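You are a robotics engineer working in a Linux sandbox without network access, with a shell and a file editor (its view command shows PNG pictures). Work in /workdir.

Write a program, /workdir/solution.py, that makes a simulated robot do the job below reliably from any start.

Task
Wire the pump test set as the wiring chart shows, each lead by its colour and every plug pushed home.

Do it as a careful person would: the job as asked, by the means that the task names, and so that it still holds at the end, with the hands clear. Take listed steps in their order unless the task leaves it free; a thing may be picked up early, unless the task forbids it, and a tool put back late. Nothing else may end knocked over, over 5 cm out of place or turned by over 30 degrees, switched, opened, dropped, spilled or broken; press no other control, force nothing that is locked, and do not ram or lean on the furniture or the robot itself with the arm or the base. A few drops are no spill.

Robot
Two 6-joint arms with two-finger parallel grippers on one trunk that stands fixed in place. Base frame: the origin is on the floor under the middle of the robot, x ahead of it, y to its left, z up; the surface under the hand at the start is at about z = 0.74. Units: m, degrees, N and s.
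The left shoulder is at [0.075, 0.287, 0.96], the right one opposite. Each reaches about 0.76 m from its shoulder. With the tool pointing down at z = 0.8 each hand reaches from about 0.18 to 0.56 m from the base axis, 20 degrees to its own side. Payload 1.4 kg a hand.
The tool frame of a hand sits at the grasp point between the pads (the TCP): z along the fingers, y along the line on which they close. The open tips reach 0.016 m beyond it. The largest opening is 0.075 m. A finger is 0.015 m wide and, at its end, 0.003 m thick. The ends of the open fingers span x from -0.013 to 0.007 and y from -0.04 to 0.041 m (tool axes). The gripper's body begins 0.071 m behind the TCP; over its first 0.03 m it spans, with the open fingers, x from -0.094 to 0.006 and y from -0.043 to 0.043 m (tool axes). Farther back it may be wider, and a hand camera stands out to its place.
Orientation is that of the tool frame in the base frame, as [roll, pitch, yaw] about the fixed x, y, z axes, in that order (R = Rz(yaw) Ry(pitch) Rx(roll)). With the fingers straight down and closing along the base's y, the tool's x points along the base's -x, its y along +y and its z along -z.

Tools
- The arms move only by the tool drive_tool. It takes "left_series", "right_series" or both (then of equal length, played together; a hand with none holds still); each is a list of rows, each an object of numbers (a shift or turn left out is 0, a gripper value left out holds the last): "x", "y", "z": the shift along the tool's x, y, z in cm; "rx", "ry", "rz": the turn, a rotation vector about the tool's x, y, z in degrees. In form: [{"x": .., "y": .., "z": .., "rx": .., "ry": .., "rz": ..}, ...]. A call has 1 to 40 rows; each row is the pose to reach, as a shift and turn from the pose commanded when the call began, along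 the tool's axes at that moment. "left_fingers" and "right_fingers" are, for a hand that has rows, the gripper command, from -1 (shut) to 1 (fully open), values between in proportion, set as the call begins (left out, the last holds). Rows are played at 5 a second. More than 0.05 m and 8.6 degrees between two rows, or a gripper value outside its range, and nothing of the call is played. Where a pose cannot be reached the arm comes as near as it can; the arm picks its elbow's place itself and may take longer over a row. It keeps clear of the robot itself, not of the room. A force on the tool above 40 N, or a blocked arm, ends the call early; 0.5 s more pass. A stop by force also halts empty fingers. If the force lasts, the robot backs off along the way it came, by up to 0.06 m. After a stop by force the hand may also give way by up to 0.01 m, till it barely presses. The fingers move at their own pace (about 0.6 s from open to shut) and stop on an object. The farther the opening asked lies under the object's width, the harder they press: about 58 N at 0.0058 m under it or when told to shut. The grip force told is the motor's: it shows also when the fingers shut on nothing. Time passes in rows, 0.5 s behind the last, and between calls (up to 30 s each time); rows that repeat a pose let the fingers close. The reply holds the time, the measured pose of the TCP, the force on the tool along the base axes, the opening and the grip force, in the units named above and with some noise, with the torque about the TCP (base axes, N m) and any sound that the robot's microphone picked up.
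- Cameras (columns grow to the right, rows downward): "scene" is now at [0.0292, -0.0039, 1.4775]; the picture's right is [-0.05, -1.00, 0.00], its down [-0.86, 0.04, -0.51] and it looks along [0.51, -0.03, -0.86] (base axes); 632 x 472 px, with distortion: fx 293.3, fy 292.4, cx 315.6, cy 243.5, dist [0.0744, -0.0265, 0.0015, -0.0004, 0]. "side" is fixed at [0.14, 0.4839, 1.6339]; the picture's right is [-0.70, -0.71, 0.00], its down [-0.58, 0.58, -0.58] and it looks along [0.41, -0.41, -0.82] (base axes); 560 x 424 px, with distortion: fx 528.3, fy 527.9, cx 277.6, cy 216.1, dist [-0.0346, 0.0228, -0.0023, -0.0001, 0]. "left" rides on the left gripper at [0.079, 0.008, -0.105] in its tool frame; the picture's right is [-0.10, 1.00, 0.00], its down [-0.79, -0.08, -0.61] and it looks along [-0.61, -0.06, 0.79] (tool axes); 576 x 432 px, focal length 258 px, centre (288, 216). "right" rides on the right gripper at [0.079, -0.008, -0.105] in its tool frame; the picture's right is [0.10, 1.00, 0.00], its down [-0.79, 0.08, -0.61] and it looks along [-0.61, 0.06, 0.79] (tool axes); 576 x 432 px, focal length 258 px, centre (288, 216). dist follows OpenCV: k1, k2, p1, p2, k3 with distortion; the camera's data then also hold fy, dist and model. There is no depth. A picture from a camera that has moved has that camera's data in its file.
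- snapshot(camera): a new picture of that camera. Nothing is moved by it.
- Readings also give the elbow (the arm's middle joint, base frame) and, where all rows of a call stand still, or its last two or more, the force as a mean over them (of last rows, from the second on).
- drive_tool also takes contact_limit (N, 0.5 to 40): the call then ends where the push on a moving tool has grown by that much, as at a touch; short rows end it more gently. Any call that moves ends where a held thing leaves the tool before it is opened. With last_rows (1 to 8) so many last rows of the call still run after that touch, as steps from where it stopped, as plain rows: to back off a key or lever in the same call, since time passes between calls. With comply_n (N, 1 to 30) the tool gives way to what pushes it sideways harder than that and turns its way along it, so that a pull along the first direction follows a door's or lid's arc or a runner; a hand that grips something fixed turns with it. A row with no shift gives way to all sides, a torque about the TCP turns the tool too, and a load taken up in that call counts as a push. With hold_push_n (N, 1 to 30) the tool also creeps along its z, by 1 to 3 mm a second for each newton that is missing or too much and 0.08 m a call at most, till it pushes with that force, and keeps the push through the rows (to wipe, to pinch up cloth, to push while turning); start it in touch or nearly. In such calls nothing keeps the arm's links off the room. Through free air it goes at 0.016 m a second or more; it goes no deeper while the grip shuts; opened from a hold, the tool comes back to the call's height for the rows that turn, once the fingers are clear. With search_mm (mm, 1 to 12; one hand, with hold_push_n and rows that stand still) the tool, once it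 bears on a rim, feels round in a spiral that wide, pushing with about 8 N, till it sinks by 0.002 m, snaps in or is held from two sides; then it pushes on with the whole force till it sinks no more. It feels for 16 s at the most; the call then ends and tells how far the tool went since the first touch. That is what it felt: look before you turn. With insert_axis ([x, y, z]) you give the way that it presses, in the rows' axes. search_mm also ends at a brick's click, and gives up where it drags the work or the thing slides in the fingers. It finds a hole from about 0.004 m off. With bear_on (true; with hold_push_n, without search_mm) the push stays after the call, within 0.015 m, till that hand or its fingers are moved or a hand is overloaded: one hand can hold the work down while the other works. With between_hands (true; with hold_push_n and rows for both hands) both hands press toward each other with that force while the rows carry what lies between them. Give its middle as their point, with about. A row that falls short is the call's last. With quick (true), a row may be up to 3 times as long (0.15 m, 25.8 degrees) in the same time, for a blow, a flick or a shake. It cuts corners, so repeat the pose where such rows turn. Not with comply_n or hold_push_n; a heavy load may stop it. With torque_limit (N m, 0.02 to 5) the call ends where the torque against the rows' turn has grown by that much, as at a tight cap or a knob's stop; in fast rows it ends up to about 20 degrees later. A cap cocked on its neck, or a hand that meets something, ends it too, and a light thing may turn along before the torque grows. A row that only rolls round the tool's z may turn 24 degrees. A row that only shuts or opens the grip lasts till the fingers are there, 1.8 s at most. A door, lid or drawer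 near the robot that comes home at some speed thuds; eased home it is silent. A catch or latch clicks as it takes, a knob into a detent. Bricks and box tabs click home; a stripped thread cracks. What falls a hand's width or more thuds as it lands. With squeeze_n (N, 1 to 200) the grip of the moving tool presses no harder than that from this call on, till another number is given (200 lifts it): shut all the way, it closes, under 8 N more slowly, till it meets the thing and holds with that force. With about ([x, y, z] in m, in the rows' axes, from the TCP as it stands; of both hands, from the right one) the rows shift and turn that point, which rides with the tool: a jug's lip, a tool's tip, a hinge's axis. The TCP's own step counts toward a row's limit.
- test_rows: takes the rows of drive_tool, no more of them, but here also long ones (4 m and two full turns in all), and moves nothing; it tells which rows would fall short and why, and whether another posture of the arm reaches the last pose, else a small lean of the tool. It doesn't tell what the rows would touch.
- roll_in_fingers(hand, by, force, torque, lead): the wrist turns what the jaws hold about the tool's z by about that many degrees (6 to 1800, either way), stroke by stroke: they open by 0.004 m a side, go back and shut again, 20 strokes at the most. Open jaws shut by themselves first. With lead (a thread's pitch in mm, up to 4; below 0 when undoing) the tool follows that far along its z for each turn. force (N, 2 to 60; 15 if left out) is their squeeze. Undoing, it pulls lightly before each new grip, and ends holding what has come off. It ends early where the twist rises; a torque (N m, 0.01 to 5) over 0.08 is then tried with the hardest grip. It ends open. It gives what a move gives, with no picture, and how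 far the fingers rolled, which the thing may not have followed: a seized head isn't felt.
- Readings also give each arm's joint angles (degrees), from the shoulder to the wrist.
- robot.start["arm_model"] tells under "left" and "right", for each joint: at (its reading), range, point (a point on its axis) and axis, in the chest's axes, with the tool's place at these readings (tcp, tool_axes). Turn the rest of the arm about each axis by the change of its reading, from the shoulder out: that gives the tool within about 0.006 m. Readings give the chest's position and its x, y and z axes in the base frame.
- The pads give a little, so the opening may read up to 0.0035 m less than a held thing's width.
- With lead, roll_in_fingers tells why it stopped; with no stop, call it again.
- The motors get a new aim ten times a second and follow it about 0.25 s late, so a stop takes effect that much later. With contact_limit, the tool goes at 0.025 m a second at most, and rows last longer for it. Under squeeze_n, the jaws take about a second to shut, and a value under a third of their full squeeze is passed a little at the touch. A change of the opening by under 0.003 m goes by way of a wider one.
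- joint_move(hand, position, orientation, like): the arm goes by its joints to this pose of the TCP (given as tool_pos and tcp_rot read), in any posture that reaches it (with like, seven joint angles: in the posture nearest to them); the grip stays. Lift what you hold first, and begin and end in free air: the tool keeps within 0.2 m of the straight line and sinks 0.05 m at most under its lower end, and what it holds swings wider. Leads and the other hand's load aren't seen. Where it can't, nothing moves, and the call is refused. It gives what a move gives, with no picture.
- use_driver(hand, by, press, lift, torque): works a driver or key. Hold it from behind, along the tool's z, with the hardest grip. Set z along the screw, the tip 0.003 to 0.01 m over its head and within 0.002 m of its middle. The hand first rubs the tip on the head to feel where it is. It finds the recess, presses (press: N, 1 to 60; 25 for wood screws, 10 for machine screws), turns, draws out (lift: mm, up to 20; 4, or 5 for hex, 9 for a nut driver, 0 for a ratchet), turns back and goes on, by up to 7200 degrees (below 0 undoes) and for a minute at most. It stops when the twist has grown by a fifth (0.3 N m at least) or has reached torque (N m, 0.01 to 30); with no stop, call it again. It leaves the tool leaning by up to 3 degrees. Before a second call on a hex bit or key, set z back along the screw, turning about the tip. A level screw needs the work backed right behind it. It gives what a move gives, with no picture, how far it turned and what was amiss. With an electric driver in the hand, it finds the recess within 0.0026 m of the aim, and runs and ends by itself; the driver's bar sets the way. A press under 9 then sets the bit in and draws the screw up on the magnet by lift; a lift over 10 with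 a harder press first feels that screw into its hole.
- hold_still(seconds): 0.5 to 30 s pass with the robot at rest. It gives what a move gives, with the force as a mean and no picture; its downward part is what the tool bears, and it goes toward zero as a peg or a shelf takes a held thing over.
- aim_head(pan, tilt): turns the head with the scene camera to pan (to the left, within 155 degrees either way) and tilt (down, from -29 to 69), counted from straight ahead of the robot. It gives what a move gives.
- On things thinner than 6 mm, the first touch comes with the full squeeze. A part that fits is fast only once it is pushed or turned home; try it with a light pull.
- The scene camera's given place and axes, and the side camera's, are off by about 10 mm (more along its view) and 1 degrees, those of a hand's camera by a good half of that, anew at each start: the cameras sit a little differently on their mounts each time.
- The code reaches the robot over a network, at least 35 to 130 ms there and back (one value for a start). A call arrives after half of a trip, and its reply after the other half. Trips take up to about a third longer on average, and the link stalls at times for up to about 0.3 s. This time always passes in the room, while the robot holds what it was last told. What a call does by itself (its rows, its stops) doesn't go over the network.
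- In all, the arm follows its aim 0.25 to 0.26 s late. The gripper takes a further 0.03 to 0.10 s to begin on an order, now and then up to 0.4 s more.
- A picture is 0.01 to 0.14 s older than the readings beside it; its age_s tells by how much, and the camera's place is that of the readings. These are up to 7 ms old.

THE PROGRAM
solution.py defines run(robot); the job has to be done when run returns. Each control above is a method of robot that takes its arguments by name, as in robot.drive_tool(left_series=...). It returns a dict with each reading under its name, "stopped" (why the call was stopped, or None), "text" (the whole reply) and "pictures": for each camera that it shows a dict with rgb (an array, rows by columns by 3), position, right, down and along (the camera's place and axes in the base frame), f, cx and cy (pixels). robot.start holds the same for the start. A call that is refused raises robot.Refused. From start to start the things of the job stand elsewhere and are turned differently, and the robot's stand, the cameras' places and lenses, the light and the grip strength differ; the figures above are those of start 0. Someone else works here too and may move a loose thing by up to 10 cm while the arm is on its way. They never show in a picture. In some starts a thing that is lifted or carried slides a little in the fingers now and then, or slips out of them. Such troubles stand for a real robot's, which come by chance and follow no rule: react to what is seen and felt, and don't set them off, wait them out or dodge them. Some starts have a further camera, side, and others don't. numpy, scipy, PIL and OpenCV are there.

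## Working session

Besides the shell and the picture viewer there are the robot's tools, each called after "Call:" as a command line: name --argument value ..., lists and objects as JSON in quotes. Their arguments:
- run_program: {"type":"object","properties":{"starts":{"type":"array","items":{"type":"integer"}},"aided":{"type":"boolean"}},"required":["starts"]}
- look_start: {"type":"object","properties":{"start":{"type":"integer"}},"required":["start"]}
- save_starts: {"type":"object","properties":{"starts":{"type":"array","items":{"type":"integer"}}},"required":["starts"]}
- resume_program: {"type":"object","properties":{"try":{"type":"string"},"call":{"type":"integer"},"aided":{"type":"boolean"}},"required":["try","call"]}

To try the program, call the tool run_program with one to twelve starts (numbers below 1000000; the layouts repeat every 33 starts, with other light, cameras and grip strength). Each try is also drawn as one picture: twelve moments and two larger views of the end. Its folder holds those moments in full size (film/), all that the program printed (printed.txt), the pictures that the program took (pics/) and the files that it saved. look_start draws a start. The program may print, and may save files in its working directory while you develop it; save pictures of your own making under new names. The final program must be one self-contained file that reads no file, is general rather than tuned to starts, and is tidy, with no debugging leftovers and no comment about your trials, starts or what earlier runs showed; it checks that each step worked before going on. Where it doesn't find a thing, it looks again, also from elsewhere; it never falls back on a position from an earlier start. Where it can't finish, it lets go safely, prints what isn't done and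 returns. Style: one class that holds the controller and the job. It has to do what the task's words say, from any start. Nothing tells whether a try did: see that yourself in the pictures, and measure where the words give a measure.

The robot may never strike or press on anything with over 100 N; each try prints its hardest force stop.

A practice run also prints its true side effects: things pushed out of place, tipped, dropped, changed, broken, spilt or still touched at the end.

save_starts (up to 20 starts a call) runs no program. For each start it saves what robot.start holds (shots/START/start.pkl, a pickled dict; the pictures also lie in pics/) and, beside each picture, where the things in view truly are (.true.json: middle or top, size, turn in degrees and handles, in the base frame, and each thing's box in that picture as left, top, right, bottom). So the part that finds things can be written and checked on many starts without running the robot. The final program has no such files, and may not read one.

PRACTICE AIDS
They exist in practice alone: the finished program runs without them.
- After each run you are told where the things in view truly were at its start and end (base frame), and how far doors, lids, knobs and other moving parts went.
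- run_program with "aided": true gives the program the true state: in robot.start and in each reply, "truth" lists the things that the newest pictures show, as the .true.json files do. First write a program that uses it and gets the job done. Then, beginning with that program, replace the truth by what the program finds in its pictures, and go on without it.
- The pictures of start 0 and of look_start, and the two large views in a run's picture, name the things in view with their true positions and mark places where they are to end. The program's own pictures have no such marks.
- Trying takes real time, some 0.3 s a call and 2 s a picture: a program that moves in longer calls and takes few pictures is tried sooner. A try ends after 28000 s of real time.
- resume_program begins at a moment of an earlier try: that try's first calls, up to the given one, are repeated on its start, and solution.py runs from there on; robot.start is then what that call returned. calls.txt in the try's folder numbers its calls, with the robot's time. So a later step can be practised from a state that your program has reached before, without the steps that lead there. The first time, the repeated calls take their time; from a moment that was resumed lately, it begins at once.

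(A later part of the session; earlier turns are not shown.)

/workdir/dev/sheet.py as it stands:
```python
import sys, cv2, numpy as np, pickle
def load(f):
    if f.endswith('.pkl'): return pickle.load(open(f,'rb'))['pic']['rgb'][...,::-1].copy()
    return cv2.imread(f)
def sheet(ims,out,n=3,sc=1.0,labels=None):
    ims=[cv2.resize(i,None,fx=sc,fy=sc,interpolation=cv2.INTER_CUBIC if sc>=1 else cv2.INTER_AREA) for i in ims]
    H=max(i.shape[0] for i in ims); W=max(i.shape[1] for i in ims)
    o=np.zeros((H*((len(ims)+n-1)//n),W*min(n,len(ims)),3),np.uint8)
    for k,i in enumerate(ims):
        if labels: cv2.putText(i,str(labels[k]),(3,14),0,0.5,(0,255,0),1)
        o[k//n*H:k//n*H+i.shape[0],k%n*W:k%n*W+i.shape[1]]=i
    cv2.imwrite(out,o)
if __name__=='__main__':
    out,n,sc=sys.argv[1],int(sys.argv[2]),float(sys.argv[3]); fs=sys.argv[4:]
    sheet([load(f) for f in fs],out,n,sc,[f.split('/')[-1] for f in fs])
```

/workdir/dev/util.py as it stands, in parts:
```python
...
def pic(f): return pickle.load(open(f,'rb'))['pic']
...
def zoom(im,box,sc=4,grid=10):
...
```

Call:
run_program --starts '[0,1,2,3,4,5,6,7,8,9,10]' --aided true

```text
start 0: the program ran to its end; ended at 39 s after 39 calls; force stops 0; side effects: none; picture: runs/017_start0/film.png
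truly, at the start (base frame, m): blue patch lead middle [0.295, -0.019, 0.743]; blue plug middle [0.296, 0.209, 0.746], turned 0.0 degrees; blue plug middle [0.295, -0.247, 0.746], turned 0.0 degrees; red patch lead middle [0.35, 0.039, 0.743]; red plug middle [0.356, 0.267, 0.746], turned -1.0 degrees; red plug middle [0.344, -0.189, 0.746], turned -1.0 degrees; yellow patch lead middle [0.371, -0.074, 0.743]; yellow plug middle [0.375, 0.153, 0.746], turned -1.0 degrees; yellow plug middle [0.367, -0.302, 0.746], turned -1.0 degrees; black patch lead middle [0.407, 0.067, 0.743]; black plug middle [0.42, 0.295, 0.746], turned -3.0 degrees; black plug middle [0.394, -0.16, 0.746], turned -3.0 degrees; brown patch lead middle [0.457, -0.117, 0.743]; brown plug middle [0.475, 0.11, 0.746], turned -4.0 degrees; brown plug middle [0.439, -0.344, 0.746], turned -4.0 degrees
truly, at the end (base frame, m): blue patch lead middle [0.295, -0.019, 0.743]; blue plug middle [0.296, 0.209, 0.746], turned 0.0 degrees; blue plug middle [0.295, -0.247, 0.746], turned 0.0 degrees; red patch lead middle [0.35, 0.039, 0.743]; red plug middle [0.356, 0.267, 0.746], turned -1.0 degrees; red plug middle [0.344, -0.189, 0.746], turned -1.0 degrees; yellow patch lead middle [0.371, -0.074, 0.743]; yellow plug middle [0.375, 0.153, 0.746], turned -1.0 degrees; yellow plug middle [0.367, -0.302, 0.746], turned -1.0 degrees; black patch lead middle [0.407, 0.067, 0.743]; black plug middle [0.42, 0.295, 0.746], turned -3.0 degrees; black plug middle [0.394, -0.16, 0.746], turned -3.0 degrees; brown patch lead middle [0.457, -0.117, 0.743]; brown plug middle [0.475, 0.11, 0.746], turned -4.0 degrees; brown plug middle [0.439, -0.344, 0.746], turned -4.0 degrees; torn diaphragm middle [0.34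, 0.59, 0.749], turned -20.0 degrees
blue [ 0.295 -0.247  0.746] -90.0 10.0 left 0
black [0.42  0.295 0.746] 87.0 10.0 left 0

start 1: the program ran to its end; ended at 60 s after 53 calls; force stops 0; side effects: none; picture: runs/017_start1/film.png
truly, at the start (base frame, m): blue patch lead middle [0.316, -0.106, 0.743]; blue plug middle [0.317, 0.122, 0.746], turned 0.0 degrees; blue plug middle [0.315, -0.334, 0.746], turned 0.0 degrees; red patch lead middle [0.349, -0.016, 0.743]; red plug middle [0.348, 0.212, 0.746], turned 0.0 degrees; red plug middle [0.35, -0.244, 0.746], turned 0.0 degrees; yellow patch lead middle [0.374, -0.124, 0.743]; yellow plug middle [0.384, 0.104, 0.746], turned -3.0 degrees; yellow plug middle [0.363, -0.352, 0.746], turned -3.0 degrees; black patch lead middle [0.451, 0.031, 0.743]; black plug middle [0.439, 0.258, 0.746], turned 3.0 degrees; black plug middle [0.463, -0.197, 0.746], turned 3.0 degrees; brown patch lead middle [0.47, -0.061, 0.743]; brown plug middle [0.46, 0.167, 0.746], turned 3.0 degrees; brown plug middle [0.48, -0.289, 0.746], turned 3.0 degrees
truly, at the end (base frame, m): blue patch lead middle [0.316, -0.106, 0.743]; blue plug middle [0.317, 0.122, 0.746], turned 0.0 degrees; blue plug middle [0.315, -0.334, 0.746], turned 0.0 degrees; red patch lead middle [0.349, -0.016, 0.743]; red plug middle [0.348, 0.212, 0.746], turned 0.0 degrees; red plug middle [0.35, -0.244, 0.746], turned 0.0 degrees; yellow patch lead middle [0.374, -0.124, 0.743]; yellow plug middle [0.384, 0.104, 0.746], turned -3.0 degrees; yellow plug middle [0.363, -0.352, 0.746], turned -3.0 degrees; black patch lead middle [0.451, 0.031, 0.743]; black plug middle [0.439, 0.258, 0.746], turned 3.0 degrees; black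 plug middle [0.463, -0.197, 0.746], turned 3.0 degrees; brown patch lead middle [0.47, -0.061, 0.743]; brown plug middle [0.46, 0.167, 0.746], turned 3.0 degrees; brown plug middle [0.48, -0.289, 0.746], turned 3.0 degrees; torn diaphragm middle [0.34, 0.54, 0.749], turned -20.0 degrees
red [0.348 0.212 0.746] 90.0 10.0 right 0
red [ 0.35  -0.244  0.746] -90.0 10.0 left 0
black [0.439 0.258 0.746] 93.0 5.420494572917844 left 0
brown [ 0.48  -0.289  0.746] -87.0 10.0 right 0

start 2: the program ran to its end; ended at 51 s after 47 calls; force stops 0; side effects: none; picture: runs/017_start2/film.png
truly, at the start (base frame, m): blue patch lead middle [0.264, -0.164, 0.743]; blue plug middle [0.26, 0.064, 0.746], turned 1.0 degrees; blue plug middle [0.267, -0.392, 0.746], turned 1.0 degrees; red patch lead middle [0.308, 0.084, 0.743]; red plug middle [0.33, 0.31, 0.746], turned -6.0 degrees; red plug middle [0.285, -0.143, 0.746], turned -6.0 degrees; yellow patch lead middle [0.324, -0.108, 0.743]; yellow plug middle [0.332, 0.119, 0.746], turned -2.0 degrees; yellow plug middle [0.317, -0.336, 0.746], turned -2.0 degrees; black patch lead middle [0.409, 0.047, 0.743]; black plug middle [0.427, 0.274, 0.746], turned -6.0 degrees; black plug middle [0.424, -0.177, 0.746], turned 10.0 degrees; brown patch lead middle [0.386, -0.073, 0.744]; brown plug middle [0.408, 0.153, 0.746], turned -9.0 degrees; brown plug middle [0.402, -0.298, 0.746], turned 13.0 degrees
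truly, at the end (base frame, m): blue patch lead middle [0.264, -0.164, 0.743]; blue plug middle [0.26, 0.064, 0.746], turned 1.0 degrees; blue plug middle [0.267, -0.392, 0.746], turned 1.0 degrees; red patch lead middle [0.308, 0.084, 0.743]; red plug middle [0.33, 0.31, 0.746], turned -6.0 degrees; red plug middle [0.285, -0.143, 0.746], turned -6.0 degrees; yellow patch lead middle [0.324, -0.108, 0.743]; yellow plug middle [0.332, 0.119, 0.746], turned -2.0 degrees; yellow plug middle [0.317, -0.336, 0.746], turned -2.0 degrees; black patch lead middle [0.409, 0.047, 0.743]; black plug middle [0.427, 0.274, 0.746], turned -6.0 degrees; black plug middle [0.424, -0.177, 0.746], turned 10.0 degrees; brown patch lead middle [0.386, -0.073, 0.744]; brown plug middle [0.408, 0.153, 0.746], turned -9.0 degrees; brown plug middle [0.402, -0.298, 0.746], turned 13.0 degrees; torn diaphragm middle [0.29, 0.54, 0.749], turned -20.0 degrees
red [ 0.285 -0.143  0.746] -96.0 10.0 left 0
black [0.427 0.274 0.746] 84.0 10.0 left 0
brown [ 0.402 -0.298  0.746] -77.0 10.0 right 0

start 3: the program ran to its end; ended at 53 s after 47 calls; force stops 0; side effects: none; picture: runs/017_start3/film.png
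truly, at the start (base frame, m): blue patch lead middle [0.257, -0.13, 0.743]; blue plug middle [0.269, 0.098, 0.746], turned -3.0 degrees; blue plug middle [0.244, -0.358, 0.746], turned -3.0 degrees; red patch lead middle [0.4, -0.008, 0.745]; red plug middle [0.294, 0.191, 0.746], turned 32.0 degrees; red plug middle [0.429, -0.225, 0.746], turned -13.0 degrees; yellow patch lead middle [0.395, -0.099, 0.744]; yellow plug middle [0.449, 0.121, 0.746], turned 170.0 degrees; yellow plug middle [0.358, -0.322, 0.746], turned -3.0 degrees; black patch lead middle [0.377, 0.011, 0.746]; black plug middle [0.379, 0.238, 0.746], turned -4.0 degrees; black plug middle [0.343, -0.213, 0.746], turned -18.0 degrees; brown patch lead middle [0.387, -0.1, 0.743]; brown plug middle [0.391, 0.128, 0.747], turned 0.0 degrees; brown plug middle [0.398, -0.328, 0.746], turned 1.0 degrees
truly, at the end (base frame, m): blue patch lead middle [0.257, -0.13, 0.743]; blue plug middle [0.269, 0.098, 0.746], turned -3.0 degrees; blue plug middle [0.244, -0.358, 0.746], turned -3.0 degrees; red patch lead middle [0.4, -0.008, 0.745]; red plug middle [0.294, 0.191, 0.746], turned 32.0 degrees; red plug middle [0.429, -0.225, 0.746], turned -13.0 degrees; yellow patch lead middle [0.395, -0.099, 0.744]; yellow plug middle [0.449, 0.121, 0.746], turned 170.0 degrees; yellow plug middle [0.358, -0.322, 0.746], turned -3.0 degrees; black patch lead middle [0.377, 0.011, 0.746]; black plug middle [0.379, 0.238, 0.746], turned -4.0 degrees; black plug middle [0.343, -0.213, 0.746], turned -18.0 degrees; brown patch lead middle [0.387, -0.1, 0.743]; brown plug middle [0.391, 0.128, 0.747], turned 0.0 degrees; brown plug middle [0.398, -0.328, 0.746], turned 1.0 degrees; torn diaphragm middle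 [0.29, 0.54, 0.749], turned -20.0 degrees
yellow [0.449 0.121 0.746] 80.0 10.0 right 0
black [ 0.343 -0.213  0.746] -108.0 10.0 left 0
brown [ 0.398 -0.328  0.746] -89.0 10.0 right 0

start 4: the program ran to its end; ended at 51 s after 45 calls; force stops 0; side effects: none; picture: runs/017_start4/film.png
truly, at the start (base frame, m): blue patch lead middle [0.308, -0.038, 0.743]; blue plug middle [0.31, 0.19, 0.746], turned -1.0 degrees; blue plug middle [0.306, -0.266, 0.746], turned -1.0 degrees; red patch lead middle [0.339, 0.088, 0.743]; red plug middle [0.347, 0.316, 0.746], turned -2.0 degrees; red plug middle [0.332, -0.14, 0.746], turned -2.0 degrees; yellow patch lead middle [0.384, -0.034, 0.743]; yellow plug middle [0.381, 0.194, 0.746], turned 1.0 degrees; yellow plug middle [0.387, -0.262, 0.746], turned 1.0 degrees; black patch lead middle [0.457, 0.047, 0.744]; black plug middle [0.431, 0.274, 0.746], turned -175.0 degrees; black plug middle [0.483, -0.18, 0.746], turned 2.0 degrees; brown patch lead middle [0.459, -0.029, 0.743]; brown plug middle [0.473, 0.198, 0.746], turned -4.0 degrees; brown plug middle [0.455, -0.257, 0.746], turned 1.0 degrees
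truly, at the end (base frame, m): blue patch lead middle [0.308, -0.038, 0.743]; blue plug middle [0.31, 0.19, 0.746], turned -1.0 degrees; blue plug middle [0.306, -0.266, 0.746], turned -1.0 degrees; red patch lead middle [0.339, 0.088, 0.743]; red plug middle [0.347, 0.316, 0.746], turned -2.0 degrees; red plug middle [0.332, -0.14, 0.746], turned -2.0 degrees; yellow patch lead middle [0.384, -0.034, 0.743]; yellow plug middle [0.381, 0.194, 0.746], turned 1.0 degrees; yellow plug middle [0.387, -0.262, 0.746], turned 1.0 degrees; black patch lead middle [0.457, 0.047, 0.744]; black plug middle [0.431, 0.274, 0.746], turned -175.0 degrees; black plug middle [0.483, -0.18, 0.746], turned 2.0 degrees; brown patch lead middle [0.459, -0.029, 0.743]; brown plug middle [0.473, 0.198, 0.746], turned -4.0 degrees; brown plug middle [0.455, -0.257, 0.746], turned 1.0 degrees; torn diaphragm middle [0.34, 0.59, 0.749], turned -20.0 degrees
yellow [0.381 0.194 0.746] 91.0 10.0 right 0
brown [0.473 0.198 0.746] 86.0 5.9039407980053635 left 0
brown [ 0.455 -0.257  0.746] -89.0 10.0 right 0

start 5: the program ran to its end; ended at 38 s after 37 calls; force stops 0; side effects: none; picture: runs/017_start5/film.png
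truly, at the start (base frame, m): blue patch lead middle [0.316, -0.043, 0.744]; blue plug middle [0.302, 0.184, 0.746], turned 4.0 degrees; blue plug middle [0.329, -0.271, 0.746], turned 4.0 degrees; red patch lead middle [0.322, 0.079, 0.744]; red plug middle [0.316, 0.306, 0.746], turned 1.0 degrees; red plug middle [0.327, -0.149, 0.746], turned -1.0 degrees; yellow patch lead middle [0.391, -0.069, 0.743]; yellow plug middle [0.383, 0.158, 0.746], turned 2.0 degrees; yellow plug middle [0.399, -0.297, 0.746], turned 2.0 degrees; black patch lead middle [0.456, 0.056, 0.743]; black plug middle [0.43, 0.282, 0.746], turned 5.0 degrees; black plug middle [0.481, -0.171, 0.746], turned 6.0 degrees; brown patch lead middle [0.436, -0.052, 0.743]; brown plug middle [0.419, 0.174, 0.746], turned 8.0 degrees; brown plug middle [0.436, -0.28, 0.746], turned -1.0 degrees
truly, at the end (base frame, m): blue patch lead middle [0.316, -0.043, 0.744]; blue plug middle [0.302, 0.184, 0.746], turned 4.0 degrees; blue plug middle [0.329, -0.271, 0.746], turned 4.0 degrees; red patch lead middle [0.322, 0.079, 0.744]; red plug middle [0.316, 0.306, 0.746], turned 1.0 degrees; red plug middle [0.327, -0.149, 0.746], turned -1.0 degrees; yellow patch lead middle [0.391, -0.069, 0.743]; yellow plug middle [0.383, 0.158, 0.746], turned 2.0 degrees; yellow plug middle [0.399, -0.297, 0.746], turned 2.0 degrees; black patch lead middle [0.456, 0.056, 0.743]; black plug middle [0.43, 0.282, 0.746], turned 5.0 degrees; black plug middle [0.481, -0.171, 0.746], turned 6.0 degrees; brown patch lead middle [0.436, -0.052, 0.743]; brown plug middle [0.419, 0.174, 0.746], turned 8.0 degrees; brown plug middle [0.436, -0.28, 0.746], turned -1.0 degrees; torn diaphragm middle [0.34, 0.59, 0.749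], turned -20.0 degrees
black [ 0.481 -0.171  0.746] -84.0 7.0 left 10
brown [0.419 0.174 0.746] 98.0 10.0 right 0

start 6: the program ran to its end; ended at 63 s after 55 calls; force stops 0; side effects: none; picture: runs/017_start6/film.png
truly, at the start (base frame, m): blue patch lead middle [0.397, -0.137, 0.746]; blue plug middle [0.44, 0.086, 0.746], turned -7.0 degrees; blue plug middle [0.332, -0.355, 0.746], turned -20.0 degrees; red patch lead middle [0.415, 0.088, 0.745]; red plug middle [0.395, 0.316, 0.747], turned 4.0 degrees; red plug middle [0.422, -0.14, 0.746], turned -177.0 degrees; yellow patch lead middle [0.318, -0.039, 0.743]; yellow plug middle [0.314, 0.189, 0.746], turned 1.0 degrees; yellow plug middle [0.323, -0.267, 0.746], turned 1.0 degrees; black patch lead middle [0.359, 0.047, 0.743]; black plug middle [0.354, 0.274, 0.746], turned 1.0 degrees; black plug middle [0.367, -0.181, 0.746], turned 4.0 degrees; brown patch lead middle [0.406, -0.065, 0.743]; brown plug middle [0.424, 0.162, 0.746], turned -178.0 degrees; brown plug middle [0.385, -0.291, 0.746], turned -4.0 degrees; wiring chart middle [0.72, -0.102, 0.873], turned -87.0 degrees
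truly, at the end (base frame, m): blue patch lead middle [0.397, -0.137, 0.746]; blue plug middle [0.44, 0.086, 0.746], turned -7.0 degrees; blue plug middle [0.332, -0.355, 0.746], turned -20.0 degrees; red patch lead middle [0.415, 0.088, 0.745]; red plug middle [0.395, 0.316, 0.747], turned 4.0 degrees; red plug middle [0.422, -0.14, 0.746], turned -177.0 degrees; yellow patch lead middle [0.318, -0.039, 0.743]; yellow plug middle [0.314, 0.189, 0.746], turned 1.0 degrees; yellow plug middle [0.323, -0.267, 0.746], turned 1.0 degrees; black patch lead middle [0.359, 0.047, 0.743]; black plug middle [0.354, 0.274, 0.746], turned 1.0 degrees; black plug middle [0.367, -0.181, 0.746], turned 4.0 degrees; brown patch lead middle [0.406, -0.065, 0.743]; brown plug middle [0.424, 0.162, 0.746], turned -178.0 degrees; brown plug middle [0.385, -0.291, 0.746], turned -4.0 degrees; torn diaphragm middle [0.29, 0.59, 0.749], turned -20.0 degrees
blue [0.44  0.086 0.746] 83.0 10.0 right 0
black [0.354 0.274 0.746] 91.0 7.0 right -10
black [ 0.367 -0.181  0.746] -86.0 10.0 left 0
brown [ 0.385 -0.291  0.746] -94.0 7.731752422048916 right 0

start 7: the program ran to its end; ended at 53 s after 45 calls; force stops 0; side effects: none; picture: runs/017_start7/film.png
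truly, at the start (base frame, m): blue patch lead middle [0.276, -0.064, 0.743]; blue plug middle [0.344, 0.145, 0.746], turned -36.0 degrees; blue plug middle [0.299, -0.284, 0.746], turned -163.0 degrees; red patch lead middle [0.318, -0.003, 0.743]; red plug middle [0.309, 0.225, 0.746], turned 3.0 degrees; red plug middle [0.33, -0.231, 0.746], turned 2.0 degrees; yellow patch lead middle [0.406, -0.148, 0.743]; yellow plug middle [0.378, 0.076, 0.746], turned 15.0 degrees; yellow plug middle [0.42, -0.374, 0.746], turned 6.0 degrees; black patch lead middle [0.384, 0.01, 0.743]; black plug middle [0.367, 0.237, 0.746], turned 6.0 degrees; black plug middle [0.41, -0.215, 0.746], turned 11.0 degrees; brown patch lead middle [0.466, 0.039, 0.743]; brown plug middle [0.474, 0.267, 0.746], turned -2.0 degrees; brown plug middle [0.459, -0.189, 0.746], turned -2.0 degrees
truly, at the end (base frame, m): blue patch lead middle [0.276, -0.064, 0.743]; blue plug middle [0.344, 0.145, 0.746], turned -36.0 degrees; blue plug middle [0.299, -0.284, 0.746], turned -163.0 degrees; red patch lead middle [0.318, -0.003, 0.743]; red plug middle [0.309, 0.225, 0.746], turned 3.0 degrees; red plug middle [0.33, -0.231, 0.746], turned 2.0 degrees; yellow patch lead middle [0.406, -0.148, 0.743]; yellow plug middle [0.378, 0.076, 0.746], turned 15.0 degrees; yellow plug middle [0.42, -0.374, 0.746], turned 6.0 degrees; black patch lead middle [0.384, 0.01, 0.743]; black plug middle [0.367, 0.237, 0.746], turned 6.0 degrees; black plug middle [0.41, -0.215, 0.746], turned 11.0 degrees; brown patch lead middle [0.466, 0.039, 0.743]; brown plug middle [0.474, 0.267, 0.746], turned -2.0 degrees; brown plug middle [0.459, -0.189, 0.746], turned -2.0 degrees; torn diaphragm middle [0.34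, 0.59, 0.749], turned -20.0 degrees
red [0.309 0.225 0.746] 93.0 10.0 right 0
brown [0.474 0.267 0.746] 88.0 10.0 left 0
brown [ 0.459 -0.189  0.746] -92.0 7.0 left 10

start 8: the program ran to its end; ended at 42 s after 39 calls; force stops 0; side effects: none; picture: runs/017_start8/film.png
truly, at the start (base frame, m): blue patch lead middle [0.241, 0.02, 0.743]; blue plug middle [0.243, 0.248, 0.746], turned 0.0 degrees; blue plug middle [0.239, -0.208, 0.746], turned 0.0 degrees; red patch lead middle [0.292, 0.094, 0.743]; red plug middle [0.296, 0.322, 0.746], turned -1.0 degrees; red plug middle [0.289, -0.134, 0.746], turned -1.0 degrees; yellow patch lead middle [0.323, -0.036, 0.743]; yellow plug middle [0.337, 0.192, 0.746], turned -3.0 degrees; yellow plug middle [0.31, -0.263, 0.746], turned -3.0 degrees; black patch lead middle [0.367, 0.055, 0.743]; black plug middle [0.383, 0.282, 0.746], turned -4.0 degrees; black plug middle [0.351, -0.172, 0.746], turned -4.0 degrees; brown patch lead middle [0.419, -0.039, 0.743]; brown plug middle [0.426, 0.189, 0.746], turned -2.0 degrees; brown plug middle [0.412, -0.267, 0.746], turned -2.0 degrees
truly, at the end (base frame, m): blue patch lead middle [0.241, 0.02, 0.743]; blue plug middle [0.243, 0.248, 0.746], turned 0.0 degrees; blue plug middle [0.239, -0.208, 0.746], turned 0.0 degrees; red patch lead middle [0.292, 0.094, 0.743]; red plug middle [0.296, 0.322, 0.746], turned -1.0 degrees; red plug middle [0.289, -0.134, 0.746], turned -1.0 degrees; yellow patch lead middle [0.323, -0.036, 0.743]; yellow plug middle [0.337, 0.192, 0.746], turned -3.0 degrees; yellow plug middle [0.31, -0.263, 0.746], turned -3.0 degrees; black patch lead middle [0.367, 0.055, 0.743]; black plug middle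 [0.383, 0.282, 0.746], turned -4.0 degrees; black plug middle [0.351, -0.172, 0.746], turned -4.0 degrees; brown patch lead middle [0.419, -0.039, 0.743]; brown plug middle [0.426, 0.189, 0.746], turned -2.0 degrees; brown plug middle [0.412, -0.267, 0.746], turned -2.0 degrees; torn diaphragm middle [0.29, 0.59, 0.749], turned -20.0 degrees
blue [ 0.239 -0.208  0.746] -90.0 10.0 left 0
brown [0.426 0.189 0.746] 88.0 10.0 right 0

start 9: the program ran to its end; ended at 48 s after 47 calls; force stops 0; side effects: none; picture: runs/017_start9/film.png
truly, at the start (base frame, m): blue patch lead middle [0.249, -0.161, 0.743]; blue plug middle [0.245, 0.067, 0.746], turned 1.0 degrees; blue plug middle [0.254, -0.389, 0.746], turned 1.0 degrees; red patch lead middle [0.271, -0.01, 0.743]; red plug middle [0.25, 0.216, 0.746], turned 5.0 degrees; red plug middle [0.293, -0.237, 0.746], turned 5.0 degrees; yellow patch lead middle [0.313, -0.118, 0.743]; yellow plug middle [0.322, 0.109, 0.746], turned -2.0 degrees; yellow plug middle [0.305, -0.346, 0.746], turned -2.0 degrees; black patch lead middle [0.364, -0.004, 0.744]; black plug middle [0.344, 0.222, 0.746], turned 0.0 degrees; black plug middle [0.422, -0.223, 0.746], turned 19.0 degrees; brown patch lead middle [0.384, -0.077, 0.743]; brown plug middle [0.384, 0.143, 0.746], turned 13.0 degrees; brown plug middle [0.388, -0.296, 0.746], turned 16.0 degrees
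truly, at the end (base frame, m): blue patch lead middle [0.249, -0.161, 0.743]; blue plug middle [0.245, 0.067, 0.746], turned 1.0 degrees; blue plug middle [0.254, -0.389, 0.746], turned 1.0 degrees; red patch lead middle [0.271, -0.01, 0.743]; red plug middle [0.25, 0.216, 0.746], turned 5.0 degrees; red plug middle [0.293, -0.237, 0.746], turned 5.0 degrees; yellow patch lead middle [0.313, -0.118, 0.743]; yellow plug middle [0.322, 0.109, 0.746], turned -2.0 degrees; yellow plug middle [0.305, -0.346, 0.746], turned -2.0 degrees; black patch lead middle [0.364, -0.004, 0.744]; black plug middle [0.344, 0.222, 0.746], turned 0.0 degrees; black plug middle [0.422, -0.223, 0.746], turned 19.0 degrees; brown patch lead middle [0.384, -0.077, 0.743]; brown plug middle [0.384, 0.143, 0.746], turned 13.0 degrees; brown plug middle [0.388, -0.296, 0.746], turned 16.0 degrees; torn diaphragm middle [0.29, 0.49, 0.749], turned -20.0 degrees
black [ 0.422 -0.223  0.746] -71.0 10.0 right 0
brown [0.384 0.143 0.746] 103.0 10.0 right 0
brown [ 0.388 -0.296  0.746] -74.0 10.0 right 0

start 10: the program ran to its end; ended at 47 s after 45 calls; force stops 0; side effects: none; picture: runs/017_start10/film.png
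truly, at the start (base frame, m): blue patch lead middle [0.33, -0.071, 0.743]; blue plug middle [0.296, 0.145, 0.747], turned 27.0 degrees; blue plug middle [0.322, -0.296, 0.746], turned 1.0 degrees; red patch lead middle [0.325, 0.119, 0.744]; red plug middle [0.295, 0.345, 0.746], turned 5.0 degrees; red plug middle [0.361, -0.106, 0.747], turned 2.0 degrees; yellow patch lead middle [0.375, -0.071, 0.743]; yellow plug middle [0.375, 0.157, 0.746], turned 0.0 degrees; yellow plug middle [0.374, -0.299, 0.746], turned 0.0 degrees; black patch lead middle [0.431, 0.109, 0.744]; black plug middle [0.388, 0.332, 0.746], turned 11.0 degrees; black plug middle [0.47, -0.116, 0.746], turned 10.0 degrees; brown patch lead middle [0.439, 0.0, 0.743]; brown plug middle [0.44, 0.228, 0.746], turned 0.0 degrees; brown plug middle [0.438, -0.228, 0.746], turned 0.0 degrees
truly, at the end (base frame, m): blue patch lead middle [0.33, -0.071, 0.743]; blue plug middle [0.296, 0.145, 0.747], turned 27.0 degrees; blue plug middle [0.322, -0.296, 0.746], turned 1.0 degrees; red patch lead middle [0.325, 0.119, 0.744]; red plug middle [0.295, 0.345, 0.746], turned 5.0 degrees; red plug middle [0.361, -0.106, 0.747], turned 2.0 degrees; yellow patch lead middle [0.375, -0.071, 0.743]; yellow plug middle [0.375, 0.157, 0.746], turned 0.0 degrees; yellow plug middle [0.374, -0.299, 0.746], turned 0.0 degrees; black patch lead middle [0.431, 0.109, 0.744]; black plug middle [0.388, 0.332, 0.746], turned 11.0 degrees; black plug middle [0.47, -0.116, 0.746], turned 10.0 degrees; brown patch lead middle [0.439, 0.0, 0.743]; brown plug middle [0.44, 0.228, 0.746], turned 0.0 degrees; brown plug middle [0.438, -0.228, 0.746], turned 0.0 degrees; torn diaphragm middle [0.34, 0.59, 0.749],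 turned -20.0 degrees
red [0.295 0.345 0.746] 95.0 10.0 left 0
brown [0.44  0.228 0.746] 90.0 4.037772649767269 left 0
brown [ 0.438 -0.228  0.746] -90.0 3.9276833530568322 right 0
```

```bash
cd /workdir; ls runs/017_start5; python3 dev/sheet.py v/a.png 4 0.8 runs/017_start5/*.pkl
```

```text
001_left_top.pkl
002_right_top.pkl
003_left_top.pkl
004_right_top.pkl
005_left_top.pkl
006_right_top.pkl
007_left_top.pkl
008_right_top.pkl
009_left_face.pkl
010_right_face.pkl
011_left_face.pkl
012_right_face.pkl
013_left_shut.pkl
014_right_shut.pkl
015_left_hover_black.pkl
016_right_hover_brown.pkl
calls.txt
film
film.png
pics
printed.txt
solution.py
```

View /workdir/v/a.png

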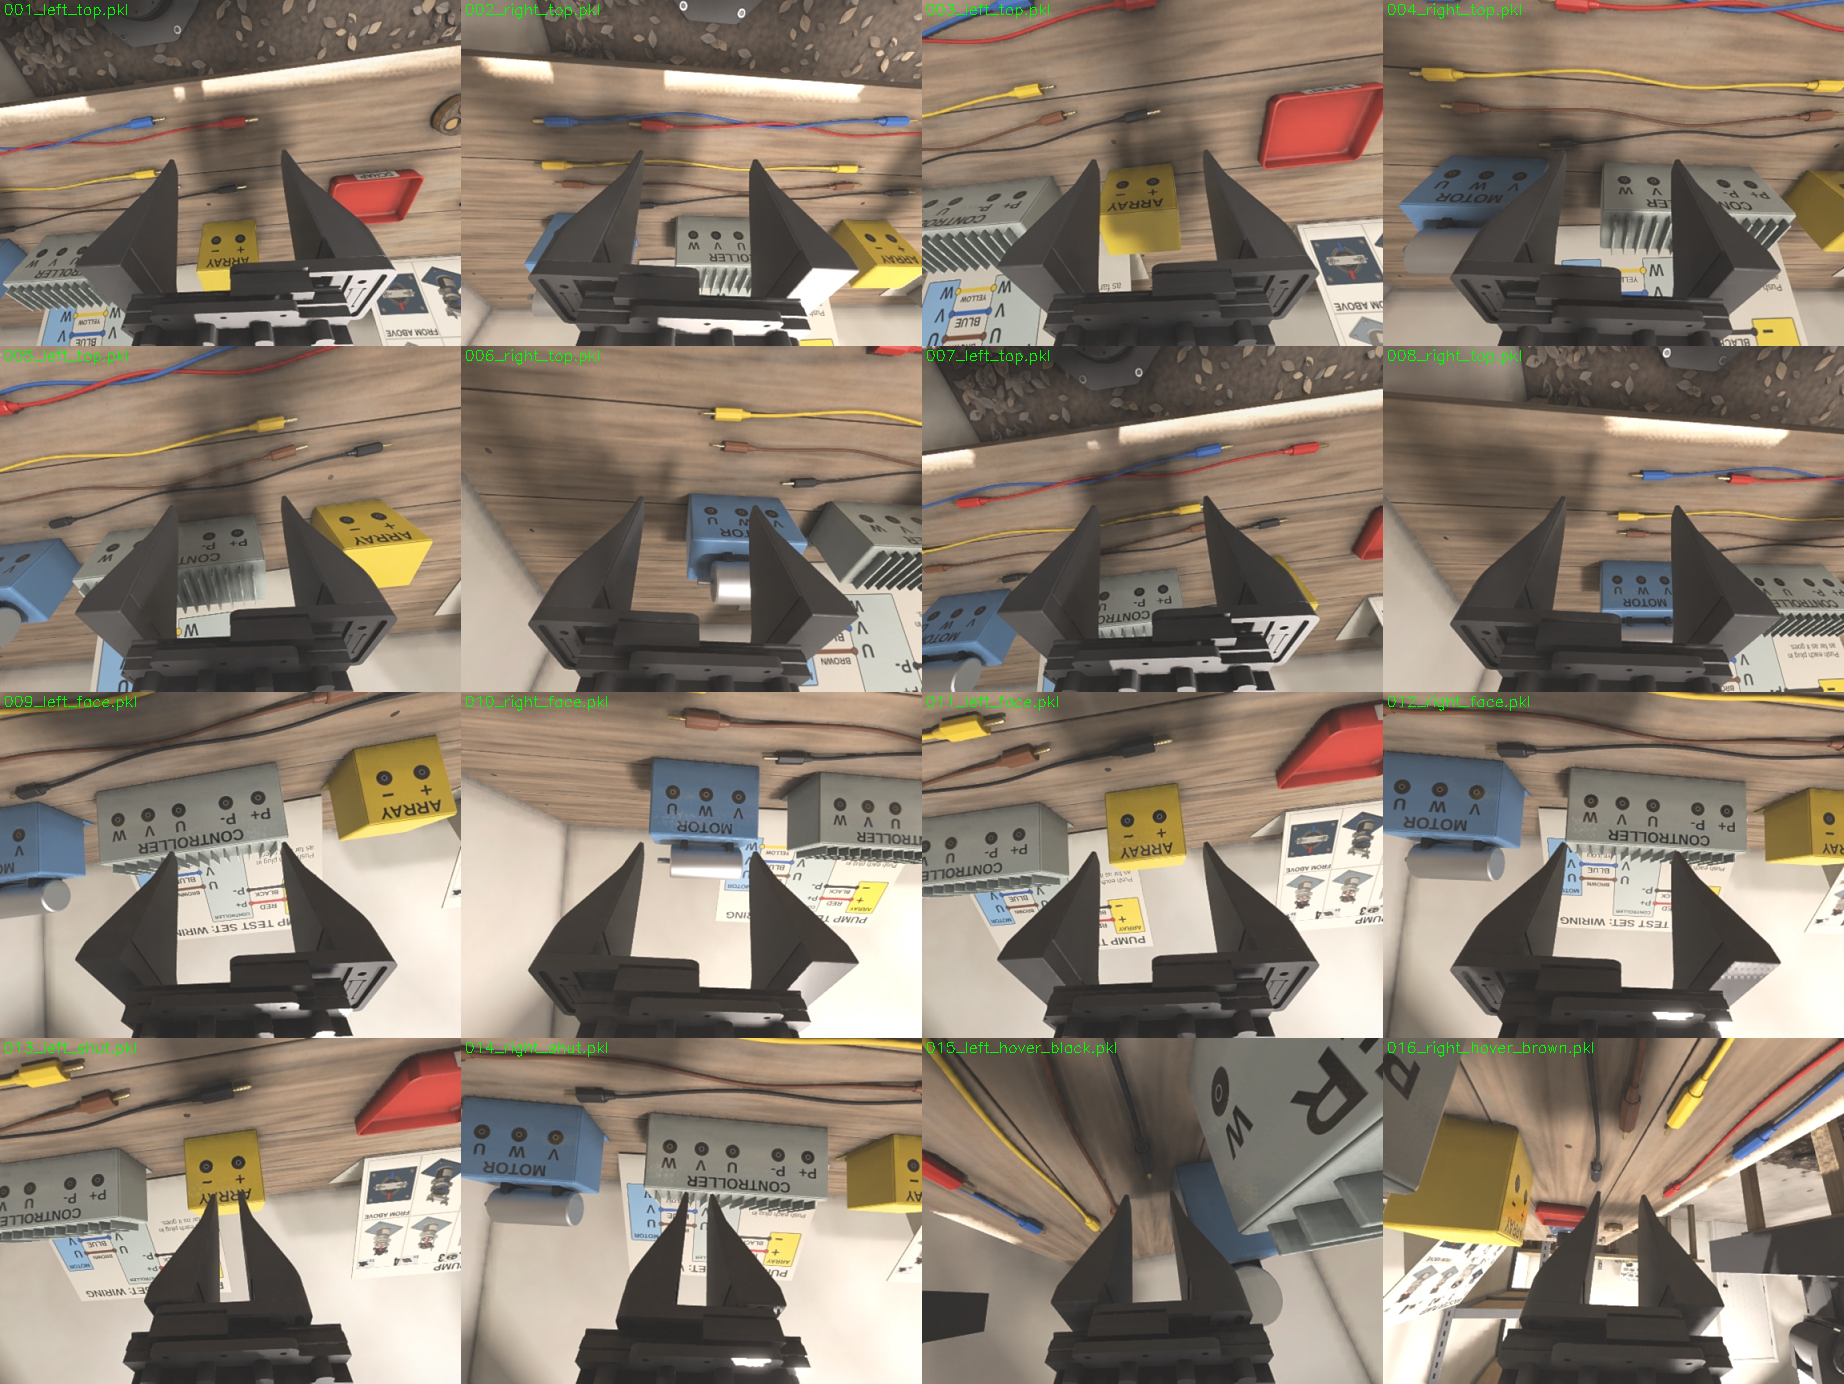

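```bash
cd /workdir; python3 - <<'E'
import sys; sys.path.insert(0,'dev')
from util import *; from sheet import sheet
g=lambda im:np.clip((im/255.)**0.5*300,0,255).astype(np.uint8)
fs=['runs/017_start5/011_left_face.pkl','runs/017_start5/013_left_shut.pkl']
ims=[zoom(g(pic(f)['rgb'][...,::-1]),(70,170,510,432),3,20) for f in fs]
sheet(ims,'v/a.png',1)
for f in fs:
    d=pickle.load(open(f,'rb')); print({k:v for k,v in d['snap'].items() if k.startswith('left') or k=='time_s'}, {k:v for k,v in d['pic'].items() if k!='rgb'})
E
```

```text
{} {'position': array([0.2565, 0.2897, 0.8909]), 'right': array([0.0649, 0.9947, 0.0801]), 'down': array([ 0.0754, -0.0849,  0.9935]), 'along': array([ 0.9951, -0.0584, -0.0805]), 'f': 258.3, 'cx': 288.0, 'cy': 216.0, 'age_s': 0.014}
{} {'position': array([0.2563, 0.2888, 0.8907]), 'right': array([0.0656, 0.9949, 0.077 ]), 'down': array([ 0.0746, -0.0819,  0.9939]), 'along': array([ 0.9951, -0.0594, -0.0796]), 'f': 258.3, 'cx': 288.0, 'cy': 216.0, 'age_s': 0.039}
```

View /workdir/v/a.png

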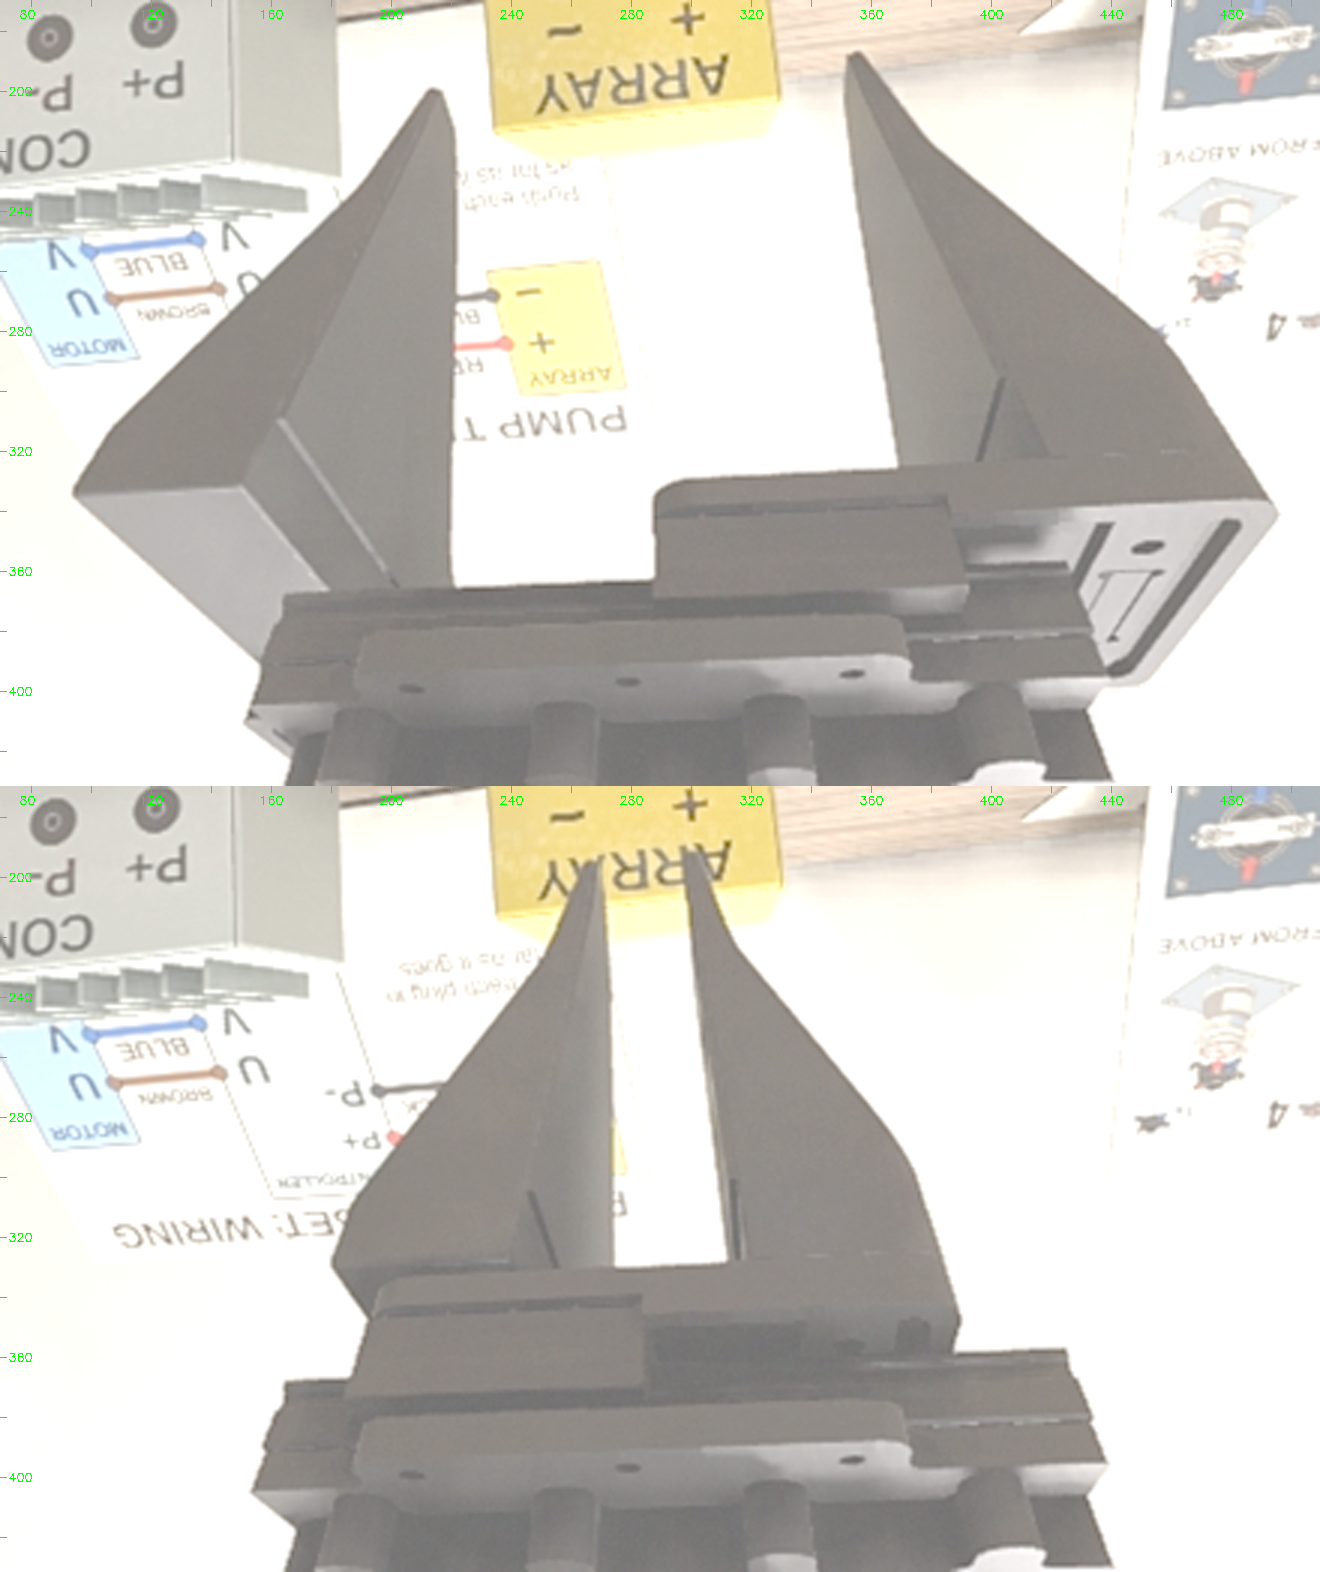

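```bash
cd /workdir; cat > dev/a4.py <<'E'
import sys; sys.path.insert(0,'dev')
from util import *; from sheet import sheet
import glob
fs=['runs/017_start5/015_left_hover_black.pkl','runs/017_start5/004_right_top.pkl']+glob.glob('runs/017_start[36]/*_hover_b[lr][ao]*')[:3]+['runs/017_start2/004_right_top.pkl','runs/017_start6/004_right_top.pkl']
ims=[]
for f in fs:
    p=pic(f); im=p['rgb'][:210]
    L=np.log(cv2.GaussianBlur(im.astype(np.float32),(0,0),0.7)+4)
    a=L[...,0]-L[...,1]; b=L[...,1]-L[...,2]
    a0,b0=np.median(a[:150]),np.median(b[:150]); print(f,a0,b0)
    c=lambda v:cv2.cvtColor(np.clip(128+v*400,0,255).astype(np.uint8),cv2.COLOR_GRAY2BGR)
    ims+=[im[...,::-1].copy(),c(a-a0),c(b-b0)]
sheet(ims,'v/a.png',3)
E
python3 dev/a4.py
```

```text
runs/017_start5/015_left_hover_black.pkl 0.10186911 0.10038328
runs/017_start5/004_right_top.pkl 0.16463256 0.16994977
runs/017_start6/020_right_hover_brown.pkl 0.079354525 0.111768246
runs/017_start6/016_right_hover_black.pkl 0.10859513 0.15073061
runs/017_start6/018_left_hover_black.pkl 0.07139039 0.10021305
runs/017_start2/004_right_top.pkl 0.12150717 0.13276052
runs/017_start6/004_right_top.pkl 0.09405637 0.13014841
```

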